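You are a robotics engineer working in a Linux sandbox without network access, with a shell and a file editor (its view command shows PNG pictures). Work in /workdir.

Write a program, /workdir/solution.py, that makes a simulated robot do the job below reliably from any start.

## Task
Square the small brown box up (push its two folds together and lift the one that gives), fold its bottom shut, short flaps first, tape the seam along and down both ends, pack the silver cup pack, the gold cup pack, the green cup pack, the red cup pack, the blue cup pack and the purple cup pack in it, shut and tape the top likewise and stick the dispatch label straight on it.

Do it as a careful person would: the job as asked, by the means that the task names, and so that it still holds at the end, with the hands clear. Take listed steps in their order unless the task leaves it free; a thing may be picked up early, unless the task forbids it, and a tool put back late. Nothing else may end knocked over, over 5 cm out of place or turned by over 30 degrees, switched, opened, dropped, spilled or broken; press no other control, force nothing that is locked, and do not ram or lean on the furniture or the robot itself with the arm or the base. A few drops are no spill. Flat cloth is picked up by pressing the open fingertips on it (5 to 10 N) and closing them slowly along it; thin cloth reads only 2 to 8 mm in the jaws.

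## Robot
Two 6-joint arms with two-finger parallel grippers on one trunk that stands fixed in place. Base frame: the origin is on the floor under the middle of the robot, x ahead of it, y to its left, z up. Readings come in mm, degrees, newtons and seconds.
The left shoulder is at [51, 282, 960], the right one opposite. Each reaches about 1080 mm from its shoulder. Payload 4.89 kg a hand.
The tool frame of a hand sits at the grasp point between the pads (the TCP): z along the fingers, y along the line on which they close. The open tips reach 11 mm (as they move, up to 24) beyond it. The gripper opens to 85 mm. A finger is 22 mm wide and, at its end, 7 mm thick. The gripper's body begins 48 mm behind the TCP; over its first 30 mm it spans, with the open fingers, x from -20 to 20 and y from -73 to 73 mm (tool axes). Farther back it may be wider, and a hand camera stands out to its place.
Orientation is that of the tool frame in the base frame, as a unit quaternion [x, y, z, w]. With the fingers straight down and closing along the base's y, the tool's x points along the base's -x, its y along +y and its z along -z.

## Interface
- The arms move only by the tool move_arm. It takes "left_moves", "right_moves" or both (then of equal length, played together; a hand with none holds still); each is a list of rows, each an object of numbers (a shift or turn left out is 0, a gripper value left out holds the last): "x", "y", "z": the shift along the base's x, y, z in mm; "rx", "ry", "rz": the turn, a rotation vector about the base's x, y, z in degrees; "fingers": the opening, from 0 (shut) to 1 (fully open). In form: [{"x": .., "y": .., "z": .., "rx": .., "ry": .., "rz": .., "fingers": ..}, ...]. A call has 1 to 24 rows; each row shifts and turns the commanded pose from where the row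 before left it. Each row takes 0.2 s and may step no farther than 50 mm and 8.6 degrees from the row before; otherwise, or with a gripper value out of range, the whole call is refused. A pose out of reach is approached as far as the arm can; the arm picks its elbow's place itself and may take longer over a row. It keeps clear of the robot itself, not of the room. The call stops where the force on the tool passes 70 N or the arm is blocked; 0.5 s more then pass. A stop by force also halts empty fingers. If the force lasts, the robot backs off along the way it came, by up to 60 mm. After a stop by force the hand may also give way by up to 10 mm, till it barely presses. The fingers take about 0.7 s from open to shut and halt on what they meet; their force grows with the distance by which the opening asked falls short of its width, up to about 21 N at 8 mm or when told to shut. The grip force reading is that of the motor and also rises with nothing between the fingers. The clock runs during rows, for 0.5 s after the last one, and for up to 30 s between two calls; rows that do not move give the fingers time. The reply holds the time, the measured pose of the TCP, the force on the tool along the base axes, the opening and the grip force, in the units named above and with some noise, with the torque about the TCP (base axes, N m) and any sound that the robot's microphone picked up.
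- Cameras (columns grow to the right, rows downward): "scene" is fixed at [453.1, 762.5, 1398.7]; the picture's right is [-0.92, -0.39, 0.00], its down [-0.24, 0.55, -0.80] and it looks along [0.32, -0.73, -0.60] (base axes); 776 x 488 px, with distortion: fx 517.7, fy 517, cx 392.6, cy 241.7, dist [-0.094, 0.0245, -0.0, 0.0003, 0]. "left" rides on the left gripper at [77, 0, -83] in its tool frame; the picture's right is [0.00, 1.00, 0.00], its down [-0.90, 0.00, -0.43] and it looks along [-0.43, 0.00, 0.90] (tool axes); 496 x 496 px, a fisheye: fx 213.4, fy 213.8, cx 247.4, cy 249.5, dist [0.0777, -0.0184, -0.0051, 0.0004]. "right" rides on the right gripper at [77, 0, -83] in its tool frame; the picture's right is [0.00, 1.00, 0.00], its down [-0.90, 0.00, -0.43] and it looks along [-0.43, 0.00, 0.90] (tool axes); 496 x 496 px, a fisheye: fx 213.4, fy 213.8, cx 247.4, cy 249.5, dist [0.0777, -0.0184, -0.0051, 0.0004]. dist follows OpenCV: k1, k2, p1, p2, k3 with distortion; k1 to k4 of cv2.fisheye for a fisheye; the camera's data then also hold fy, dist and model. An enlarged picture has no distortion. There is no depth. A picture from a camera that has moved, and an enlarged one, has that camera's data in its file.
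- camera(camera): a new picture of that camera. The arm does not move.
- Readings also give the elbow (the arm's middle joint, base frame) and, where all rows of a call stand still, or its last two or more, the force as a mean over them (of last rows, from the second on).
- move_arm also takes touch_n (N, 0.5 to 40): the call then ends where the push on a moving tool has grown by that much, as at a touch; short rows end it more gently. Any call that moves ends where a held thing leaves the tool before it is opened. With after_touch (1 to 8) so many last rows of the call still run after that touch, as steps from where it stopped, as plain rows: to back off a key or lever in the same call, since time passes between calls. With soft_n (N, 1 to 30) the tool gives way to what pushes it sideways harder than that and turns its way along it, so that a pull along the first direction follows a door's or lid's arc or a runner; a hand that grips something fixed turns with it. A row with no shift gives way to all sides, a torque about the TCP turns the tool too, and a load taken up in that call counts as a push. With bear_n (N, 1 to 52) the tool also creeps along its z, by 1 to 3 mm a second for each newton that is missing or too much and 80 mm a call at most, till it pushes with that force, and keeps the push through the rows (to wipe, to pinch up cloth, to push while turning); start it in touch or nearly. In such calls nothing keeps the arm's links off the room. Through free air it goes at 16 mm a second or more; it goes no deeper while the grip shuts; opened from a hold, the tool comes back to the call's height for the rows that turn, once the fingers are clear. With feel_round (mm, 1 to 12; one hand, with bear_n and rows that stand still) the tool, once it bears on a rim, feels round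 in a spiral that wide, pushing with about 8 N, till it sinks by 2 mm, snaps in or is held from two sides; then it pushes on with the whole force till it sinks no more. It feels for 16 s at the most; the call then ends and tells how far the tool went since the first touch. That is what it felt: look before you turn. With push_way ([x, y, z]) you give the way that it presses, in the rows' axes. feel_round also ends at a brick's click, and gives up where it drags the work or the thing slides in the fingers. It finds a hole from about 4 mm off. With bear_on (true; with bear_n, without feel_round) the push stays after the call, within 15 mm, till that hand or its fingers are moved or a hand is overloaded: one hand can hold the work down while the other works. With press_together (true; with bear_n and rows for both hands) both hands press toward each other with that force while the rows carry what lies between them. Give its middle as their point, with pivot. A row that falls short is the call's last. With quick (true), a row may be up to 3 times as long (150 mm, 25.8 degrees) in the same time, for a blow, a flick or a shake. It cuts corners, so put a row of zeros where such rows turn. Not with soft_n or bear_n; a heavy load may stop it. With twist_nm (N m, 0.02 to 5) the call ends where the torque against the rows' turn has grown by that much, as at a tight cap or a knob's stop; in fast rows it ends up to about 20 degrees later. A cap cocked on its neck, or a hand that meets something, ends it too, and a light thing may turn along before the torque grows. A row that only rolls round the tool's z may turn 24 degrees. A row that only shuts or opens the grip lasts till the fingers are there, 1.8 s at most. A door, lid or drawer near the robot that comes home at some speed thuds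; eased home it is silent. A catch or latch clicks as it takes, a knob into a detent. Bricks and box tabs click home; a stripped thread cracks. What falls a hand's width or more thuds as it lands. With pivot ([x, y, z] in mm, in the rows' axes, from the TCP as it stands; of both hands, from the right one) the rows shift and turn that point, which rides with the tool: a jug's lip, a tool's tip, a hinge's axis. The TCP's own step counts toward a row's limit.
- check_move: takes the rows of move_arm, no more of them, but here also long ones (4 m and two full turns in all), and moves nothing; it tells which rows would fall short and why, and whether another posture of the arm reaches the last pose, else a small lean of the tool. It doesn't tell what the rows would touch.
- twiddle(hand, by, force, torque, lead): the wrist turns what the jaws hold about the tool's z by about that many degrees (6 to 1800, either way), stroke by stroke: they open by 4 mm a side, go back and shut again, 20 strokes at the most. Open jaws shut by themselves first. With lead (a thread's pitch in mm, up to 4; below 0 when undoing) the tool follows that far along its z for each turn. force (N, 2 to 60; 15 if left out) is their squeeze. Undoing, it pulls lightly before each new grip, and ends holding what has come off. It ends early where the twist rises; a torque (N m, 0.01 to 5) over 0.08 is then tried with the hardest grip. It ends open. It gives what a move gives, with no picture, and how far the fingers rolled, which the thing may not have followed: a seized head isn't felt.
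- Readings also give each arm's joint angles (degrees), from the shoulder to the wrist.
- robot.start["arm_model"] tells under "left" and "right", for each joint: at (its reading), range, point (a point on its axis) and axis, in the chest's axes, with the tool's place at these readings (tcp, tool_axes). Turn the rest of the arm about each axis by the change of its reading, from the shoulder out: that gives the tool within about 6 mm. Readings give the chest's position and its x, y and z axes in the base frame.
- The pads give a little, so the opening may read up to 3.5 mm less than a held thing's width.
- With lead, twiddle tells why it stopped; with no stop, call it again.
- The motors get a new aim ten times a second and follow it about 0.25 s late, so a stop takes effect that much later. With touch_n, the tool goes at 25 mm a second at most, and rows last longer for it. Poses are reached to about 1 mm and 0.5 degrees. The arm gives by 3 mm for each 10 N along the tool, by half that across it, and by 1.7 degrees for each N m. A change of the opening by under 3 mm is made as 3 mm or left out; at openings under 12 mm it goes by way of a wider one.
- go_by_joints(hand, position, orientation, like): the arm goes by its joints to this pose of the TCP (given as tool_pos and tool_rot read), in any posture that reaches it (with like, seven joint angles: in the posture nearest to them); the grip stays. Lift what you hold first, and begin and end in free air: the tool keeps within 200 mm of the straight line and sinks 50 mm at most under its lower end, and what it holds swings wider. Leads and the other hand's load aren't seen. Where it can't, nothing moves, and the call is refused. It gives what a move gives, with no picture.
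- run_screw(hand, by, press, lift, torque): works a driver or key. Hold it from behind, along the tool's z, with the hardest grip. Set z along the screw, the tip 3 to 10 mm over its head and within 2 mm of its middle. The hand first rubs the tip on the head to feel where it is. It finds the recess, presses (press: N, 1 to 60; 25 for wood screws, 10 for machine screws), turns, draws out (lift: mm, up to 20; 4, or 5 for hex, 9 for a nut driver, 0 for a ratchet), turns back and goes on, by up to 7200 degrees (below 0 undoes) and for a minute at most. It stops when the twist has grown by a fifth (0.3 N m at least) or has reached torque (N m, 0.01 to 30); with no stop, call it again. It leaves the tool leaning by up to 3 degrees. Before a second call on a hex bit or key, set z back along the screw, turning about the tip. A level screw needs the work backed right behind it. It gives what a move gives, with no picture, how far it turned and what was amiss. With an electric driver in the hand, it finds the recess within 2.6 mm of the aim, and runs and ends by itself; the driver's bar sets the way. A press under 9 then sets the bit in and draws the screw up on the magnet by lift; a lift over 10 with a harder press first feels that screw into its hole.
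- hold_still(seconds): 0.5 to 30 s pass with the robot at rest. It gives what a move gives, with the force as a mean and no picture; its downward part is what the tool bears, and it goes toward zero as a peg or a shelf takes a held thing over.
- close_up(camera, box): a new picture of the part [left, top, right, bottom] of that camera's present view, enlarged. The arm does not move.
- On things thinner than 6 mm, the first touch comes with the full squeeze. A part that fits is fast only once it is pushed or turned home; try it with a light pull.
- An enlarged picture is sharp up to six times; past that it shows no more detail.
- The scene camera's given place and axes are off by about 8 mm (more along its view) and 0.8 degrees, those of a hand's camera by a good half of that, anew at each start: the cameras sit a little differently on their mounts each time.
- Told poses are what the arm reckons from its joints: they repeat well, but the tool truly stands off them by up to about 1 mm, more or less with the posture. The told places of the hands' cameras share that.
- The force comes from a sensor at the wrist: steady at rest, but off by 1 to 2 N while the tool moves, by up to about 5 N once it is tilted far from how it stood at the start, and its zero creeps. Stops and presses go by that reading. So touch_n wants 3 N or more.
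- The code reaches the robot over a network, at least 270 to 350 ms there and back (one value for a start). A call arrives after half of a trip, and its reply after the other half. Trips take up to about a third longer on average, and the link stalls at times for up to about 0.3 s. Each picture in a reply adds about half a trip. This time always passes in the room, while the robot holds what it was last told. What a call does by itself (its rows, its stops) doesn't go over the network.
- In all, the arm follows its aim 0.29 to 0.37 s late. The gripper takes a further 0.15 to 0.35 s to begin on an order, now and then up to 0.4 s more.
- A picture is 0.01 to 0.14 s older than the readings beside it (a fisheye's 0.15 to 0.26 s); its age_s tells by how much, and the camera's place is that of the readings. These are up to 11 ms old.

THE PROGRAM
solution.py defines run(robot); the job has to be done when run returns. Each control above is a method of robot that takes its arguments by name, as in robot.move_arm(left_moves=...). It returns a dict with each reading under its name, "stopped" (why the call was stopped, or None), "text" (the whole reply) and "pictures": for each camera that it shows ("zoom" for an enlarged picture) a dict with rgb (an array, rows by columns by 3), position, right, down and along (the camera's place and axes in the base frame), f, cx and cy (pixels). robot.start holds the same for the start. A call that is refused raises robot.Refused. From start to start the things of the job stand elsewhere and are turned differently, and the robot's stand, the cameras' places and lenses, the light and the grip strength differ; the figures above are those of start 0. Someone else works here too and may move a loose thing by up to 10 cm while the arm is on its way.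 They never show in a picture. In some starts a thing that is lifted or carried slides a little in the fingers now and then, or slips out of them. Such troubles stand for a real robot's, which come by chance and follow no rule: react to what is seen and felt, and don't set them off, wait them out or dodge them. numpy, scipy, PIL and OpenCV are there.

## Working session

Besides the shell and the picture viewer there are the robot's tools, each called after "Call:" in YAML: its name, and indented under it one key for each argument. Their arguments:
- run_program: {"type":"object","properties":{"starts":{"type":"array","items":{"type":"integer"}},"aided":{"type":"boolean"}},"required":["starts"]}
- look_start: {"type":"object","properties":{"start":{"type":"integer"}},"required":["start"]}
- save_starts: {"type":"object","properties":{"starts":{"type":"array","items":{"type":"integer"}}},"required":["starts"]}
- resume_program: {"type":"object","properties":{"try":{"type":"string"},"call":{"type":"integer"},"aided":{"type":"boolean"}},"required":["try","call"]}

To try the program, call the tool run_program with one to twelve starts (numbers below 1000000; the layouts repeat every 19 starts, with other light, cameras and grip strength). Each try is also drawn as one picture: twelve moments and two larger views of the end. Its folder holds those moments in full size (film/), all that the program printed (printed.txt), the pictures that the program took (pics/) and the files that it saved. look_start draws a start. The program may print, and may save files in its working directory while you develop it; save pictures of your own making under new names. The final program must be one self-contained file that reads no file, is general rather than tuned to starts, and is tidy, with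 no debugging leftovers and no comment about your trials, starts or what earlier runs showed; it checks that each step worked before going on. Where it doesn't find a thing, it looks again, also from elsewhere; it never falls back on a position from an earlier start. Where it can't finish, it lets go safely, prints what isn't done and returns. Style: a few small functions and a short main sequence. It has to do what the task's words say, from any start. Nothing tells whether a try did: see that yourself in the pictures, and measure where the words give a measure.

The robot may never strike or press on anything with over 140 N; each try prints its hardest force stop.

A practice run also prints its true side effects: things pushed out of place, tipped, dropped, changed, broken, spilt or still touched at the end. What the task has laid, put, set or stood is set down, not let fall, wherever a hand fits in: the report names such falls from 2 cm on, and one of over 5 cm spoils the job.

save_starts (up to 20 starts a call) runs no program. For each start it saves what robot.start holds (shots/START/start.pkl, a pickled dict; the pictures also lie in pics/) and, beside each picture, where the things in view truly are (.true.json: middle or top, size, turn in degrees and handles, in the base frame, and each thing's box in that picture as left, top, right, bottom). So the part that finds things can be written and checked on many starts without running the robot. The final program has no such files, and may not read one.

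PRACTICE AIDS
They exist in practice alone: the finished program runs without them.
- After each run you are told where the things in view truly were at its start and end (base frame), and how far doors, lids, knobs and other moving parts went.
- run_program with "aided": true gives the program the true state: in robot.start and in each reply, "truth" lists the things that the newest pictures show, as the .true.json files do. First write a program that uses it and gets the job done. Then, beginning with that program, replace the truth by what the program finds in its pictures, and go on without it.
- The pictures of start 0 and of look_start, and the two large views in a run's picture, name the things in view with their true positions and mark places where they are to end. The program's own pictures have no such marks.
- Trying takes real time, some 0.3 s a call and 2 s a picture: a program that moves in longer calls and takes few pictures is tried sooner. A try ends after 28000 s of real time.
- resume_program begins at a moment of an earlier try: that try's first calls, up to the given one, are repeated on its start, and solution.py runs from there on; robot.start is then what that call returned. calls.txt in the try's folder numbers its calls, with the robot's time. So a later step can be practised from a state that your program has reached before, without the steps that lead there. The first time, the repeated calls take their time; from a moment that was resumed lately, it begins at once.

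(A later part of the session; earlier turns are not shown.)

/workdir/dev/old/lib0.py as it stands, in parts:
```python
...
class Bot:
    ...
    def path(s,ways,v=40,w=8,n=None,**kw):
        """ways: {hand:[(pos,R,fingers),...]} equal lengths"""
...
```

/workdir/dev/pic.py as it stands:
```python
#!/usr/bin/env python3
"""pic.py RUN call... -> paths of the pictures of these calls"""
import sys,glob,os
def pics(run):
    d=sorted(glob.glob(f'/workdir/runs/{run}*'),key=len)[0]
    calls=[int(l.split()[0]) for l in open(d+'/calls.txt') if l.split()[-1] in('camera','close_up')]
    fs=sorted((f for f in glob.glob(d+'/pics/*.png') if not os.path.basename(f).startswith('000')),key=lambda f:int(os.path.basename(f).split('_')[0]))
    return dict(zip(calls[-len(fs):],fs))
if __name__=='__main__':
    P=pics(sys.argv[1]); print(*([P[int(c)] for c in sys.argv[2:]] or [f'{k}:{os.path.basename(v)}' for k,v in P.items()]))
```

```bash
cd /workdir/dev
cat ../runs/085_*/printed.txt | wc -c; python3 final_check.py 085 inside; cp /tmp/m.png /tmp/inside.png; python3 final_check.py 085 tapes | tr '\n' ' '; cp /tmp/m.png /tmp/tapes.png; echo; cd ../runs; for s in 228 229 233 234 235; do echo "$s: $(awk '{c=$NF; printf "%s", (c=="move_arm"?"m":c=="camera"?"C":c=="hold_still"?".":"?")}' 085_start$s/calls.txt | cut -c120- | sed -e 's/m\.Cm\.Cmm\.mmmmm\.m\.Cm/[P]/g')"; done
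```

```text
0
224 [234, 510] 225 [231, 507] 226 [233, 507] 227 [234, 510] 228 [241, 583] 229 [228, 533] 230 [234, 510] 231 [231, 509] 232 [232, 508] 233 [231, 532] 234 [232, 537] 235 [231, 606] 
228: mm.Cm.Cm.Cmm.Cmmmm.Cmm.Cm.m.m.m.m.mmmm.Cm.m.m.mmmmmmmm.Cm.m.m.m.mmmmmmmmmmmm.CCm.CCmm.Cm.Cm.Cmmmmmmmmmmmmmmmmm.CCmm.Cm.Cmm.Cm.Cm.Cm.Cm.Cmm[P][P][P]m.Cm.Cmm.mmm...mmm.Cm.Cm.Cm.Cm.Cmm[P][P][P]m.Cm.Cmm.CCmmmmmmmm.CCmmmm.mmmmm.mmmm.mmmmmm.Cm.Cm.Cmm.Cmmmm.Cmm.Cm.m.m.m.mmmm.Cm.m.m.mmmmmmmm.Cm.m.m.mmmmmmmmmmmm.CCm.CCmm.Cmmmmmm.Cmmmmm.mmm.mmmmmmm.mmm.mmm.mmmm.Cm.CC
229: mm.Cm.Cm.Cmm.Cmmm.Cmm.Cm.m.m.mmmm.Cm.m.mmmmmmmm.Cm.m.mmmmmmmmmmmm.CCm.CCmm.Cm.Cm.Cmmmmmmmmmmmmmmmmm.CCm[P][P][P]m.Cm.Cmm.Cm.Cm.Cm.Cm.Cmm[P][P]m.Cm.Cmmmm.mmmmm.m.Cmm.Cm.Cmm.CCmmmmmmmm.CCmmmm.mmmmm.mmmm.mmmmmm.Cm.Cm.Cmm.Cmmm.Cmm.Cm.m.m.mmmm.Cm.m.m.mmmmmmmmm.Cm.m.mmmmmmmmmmmm.CCm.CCmm.Cmmmmmm.Cmmmmm.mmm.mmmmmmm.mmm.mmm.mmmm.Cm.CC
233: mm.Cm.Cm.Cmm.Cmmm.Cmm.Cm.m.m.mmmm.Cm.m.m.mmmmmmmm.Cm.m.mmmmmmmmmmmm.CCm.CCmm.Cm.Cm.Cmmmmmmmmmmmmmmmm.CCm[P][P]m.Cm.Cmm.Cm.Cm.Cm.Cm.Cmm[P][P][P][P]m.Cm.Cmm.CCmmmmmmmm.CCmmmm.mmmmm.mmmm.mmmmmm.Cm.Cm.Cmm.Cmmm.Cmm.Cm.m.m.mmmm.Cm.m.m.mmmmmmmm.Cm.m.mmmmmmmmmmmm.CCm.CCmm.Cmmmmmm.Cmmmmm.mmm.mmmmmmm.mmm.mmm.mmmm.Cm.CC
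234: mmm.Cm.Cm.Cmm.Cmmm.Cmm.Cm.m.m.mmmm.Cm.m.m.mmmmmmmm.Cm.m.mmmmmmmmmmmm.CCm.CCmm.Cm.Cm.Cmmmmmmmmmmmmmmmm.CCm[P]m.Cm.Cmmm.mmmmm.m.Cm[P]m.Cm.Cmm.Cm.Cm.Cm.Cm.Cmmm.Cm.Cmm.mmmmmm.m.Cm[P]m.Cm.Cmm.m.mmmmm.m.Cmm.Cm.Cmm.CCmmmmmmmm.CCmmmm.mmmmm.mmmm.mmmmmm.Cm.Cm.Cmm.Cmmm.Cmm.Cm.m.m.mmmm.Cm.m.m.mmmmmmmm.Cm.m.mmmmmmmmmmmm.CCm.CCmm.Cmmmmmm.Cmmmmm.mmm.mmmmmmm.mmm.mmm.mmmmm.Cm.CC
235: mm.Cm.Cm.Cmm.Cmmm.Cmm.Cm.m.m.m.mmmm.Cm.m.mmmmmmmm.Cm.m.mmmmmmmmmmmm.CCm.CCmm.Cm.Cm.Cmmmmmmmmmmmmmmmm.CCm[P][P]m.Cm.Cmm.mmm...mmm.Cm.Cm.Cm.Cm.Cmm.Cm[P][P][P]m.Cm.Cm.Cm.Cm.Cmm.Cmmmmm.mmmm.mmmmm.mmm.mm.Cm.Cm.Cm.Cm.Cmm[P]m.Cm.Cmm.CCmmmmmmmm.CCmmmm.mmmmm.mmmm.mmmmmm.Cm.Cm.Cmm.Cmmm.Cmm.Cm.m.m.mmmm.Cm.m.m.mmmmmmmm.Cm.m.mmmmmmmmmmmm.CCm.CCmm.Cmmmmmm.Cmmmmm.mmm.mmmmmm.mmm.mmm.mmmm.Cm.CC
```

View /tmp/inside.png

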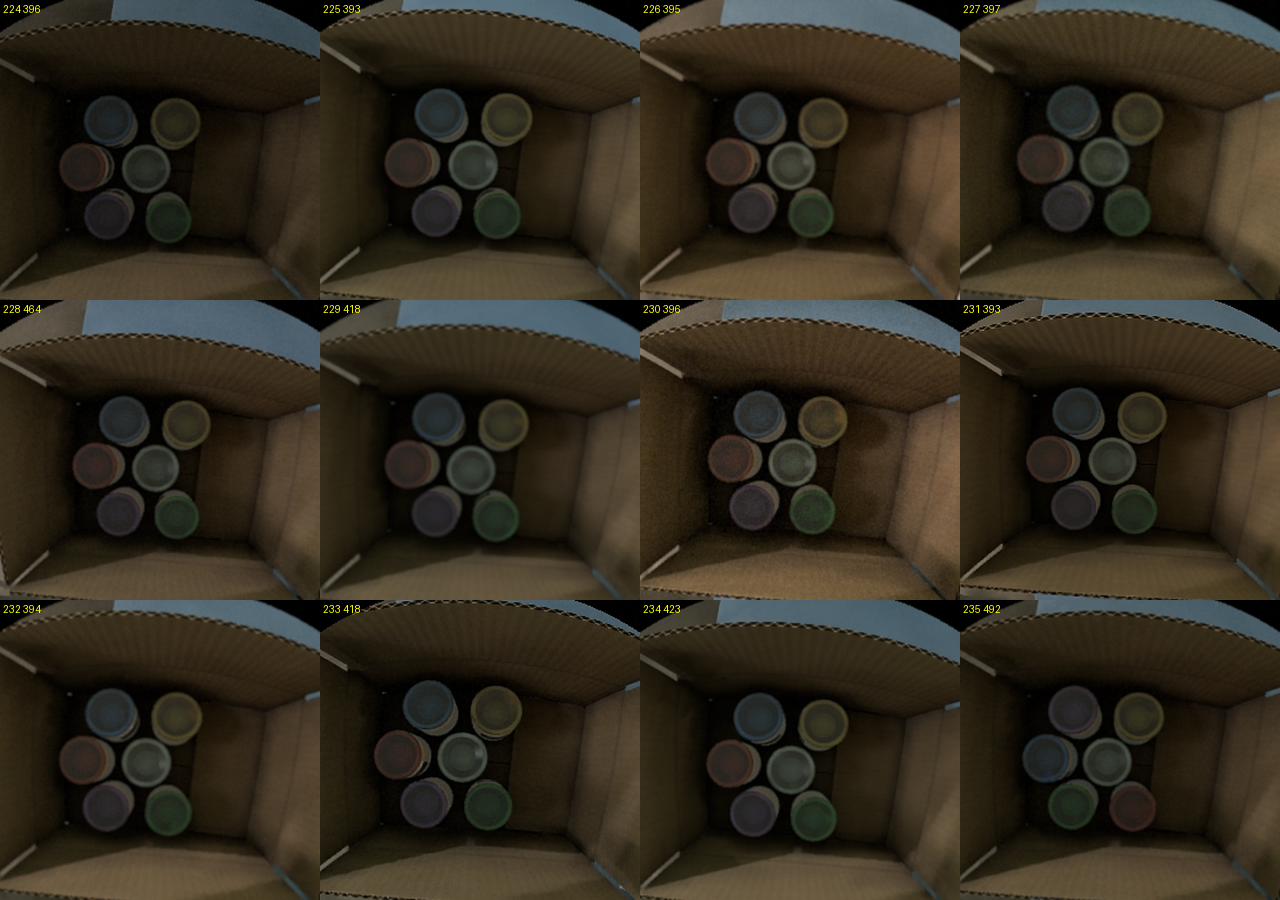

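View /tmp/tapes.png

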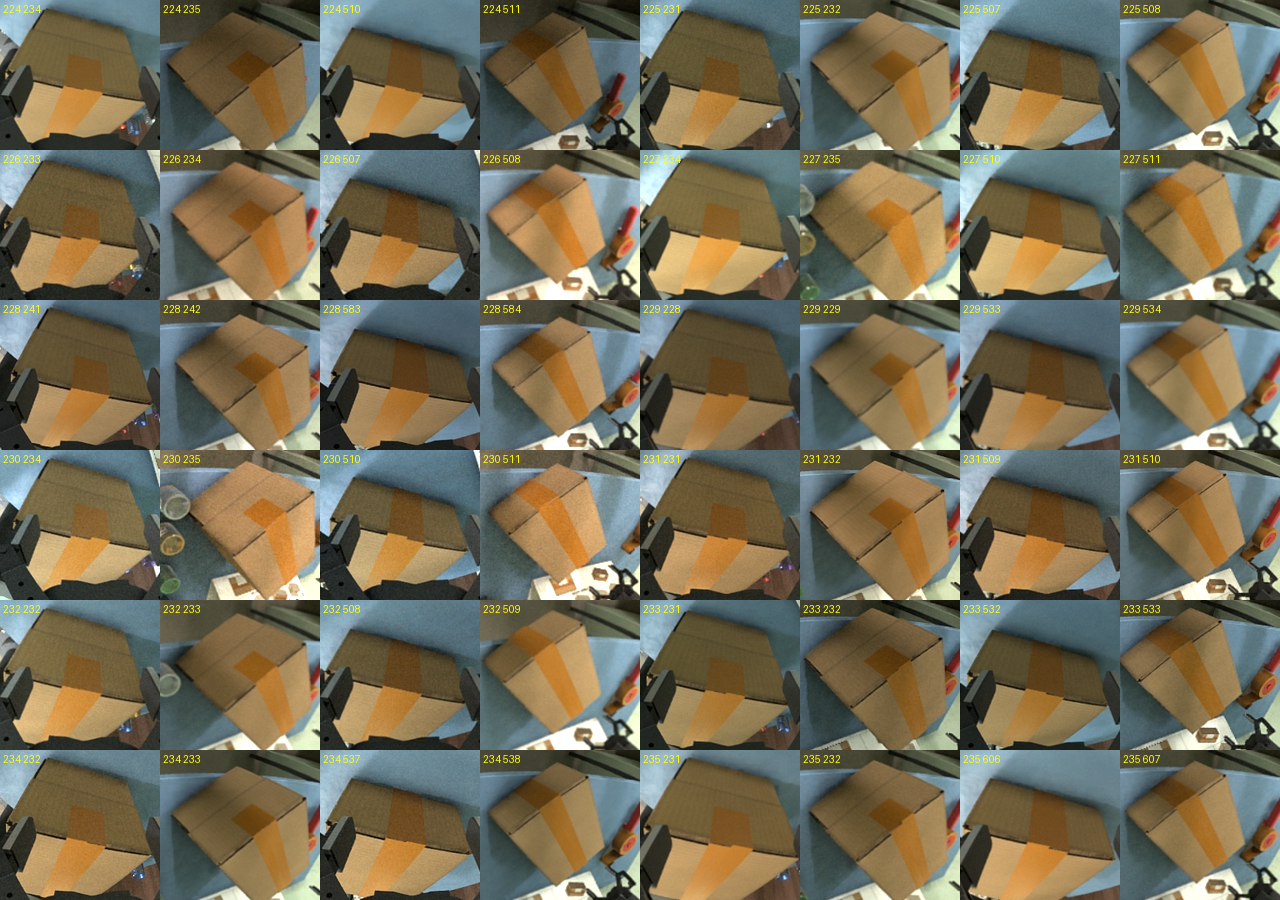

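```bash
cd /workdir/dev; python3 - <<'E'
import glob,os
from PIL import Image,ImageDraw
W=Image.new('RGB',(1280,213*2+256*2))
for i,d in enumerate(sorted(glob.glob('/workdir/runs/085_*'))):
    f=sorted(glob.glob(d+'/pics/*_left.png'))[-2]
    im=Image.open(f).convert('RGB').crop((90,40,406,356)).resize((213,213),Image.LANCZOS)
    ImageDraw.Draw(im).text((3,3),d[-3:],fill=(255,255,0)); W.paste(im,(i%6*213,i//6*213))
import sys; sys.path.insert(0,'.')
from pic import pics
def calls(s): return ''.join({'move_arm':'m','camera':'C','hold_still':'.'}[l.split()[-1]] for l in open(f'/workdir/runs/085_start{s}/calls.txt'))
def cams(s): return [i for i,c in enumerate(calls(s)) if c=='C']
def files(s): return list(pics(f'085_start{s}').values())
tiles=[]
for s in (228,235):
    k=calls(s).index('...'); after=[j for j,i in enumerate(cams(s)) if i>k]
    tiles+=[(s,files(s)[after[0]-1]),(s,files(s)[after[2 if s==228 else 5]])]
for s in (229,233,234):
    k=calls(s).index('m.Cm.Cmm.Cm.Cm.Cm.Cm.C',240); after=[j for j,i in enumerate(cams(s)) if i>k]
    tiles+=[(s,files(s)[after[0]]),(s,files(s)[after[1]])]
for i,(s,f) in enumerate(tiles):
    im=Image.open(f).convert('RGB').resize((256,256),Image.LANCZOS)
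    ImageDraw.Draw(im).text((3,3),f'{s} {os.path.basename(f)[:3]}',fill=(255,255,0)); W.paste(im,(i%5*256,426+i//5*256))
W.save('/tmp/m.png')
E
cmp /workdir/solution.py /workdir/runs/085_start224/solution.py && echo same
```

```text
same
```

View /tmp/m.png

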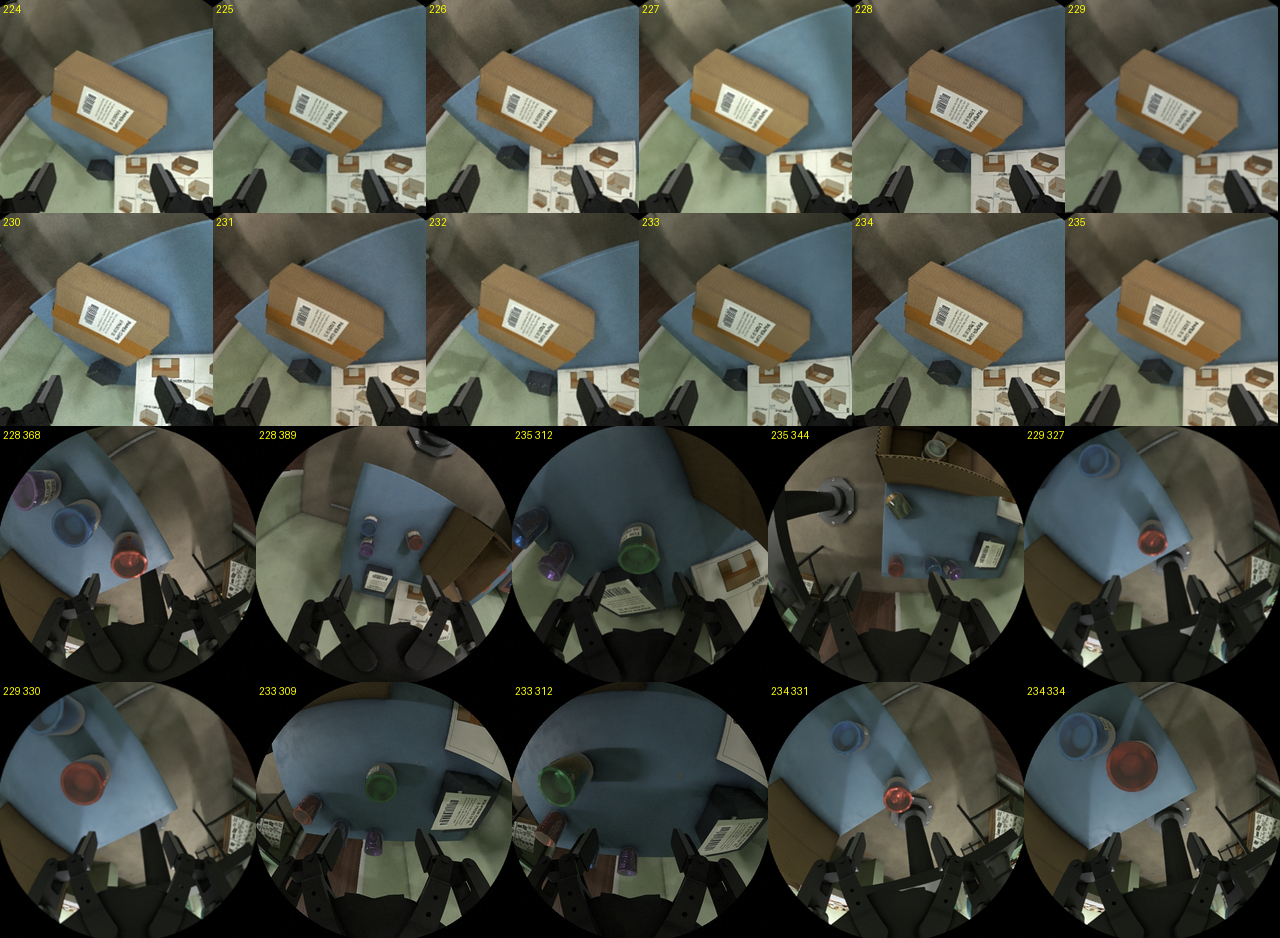

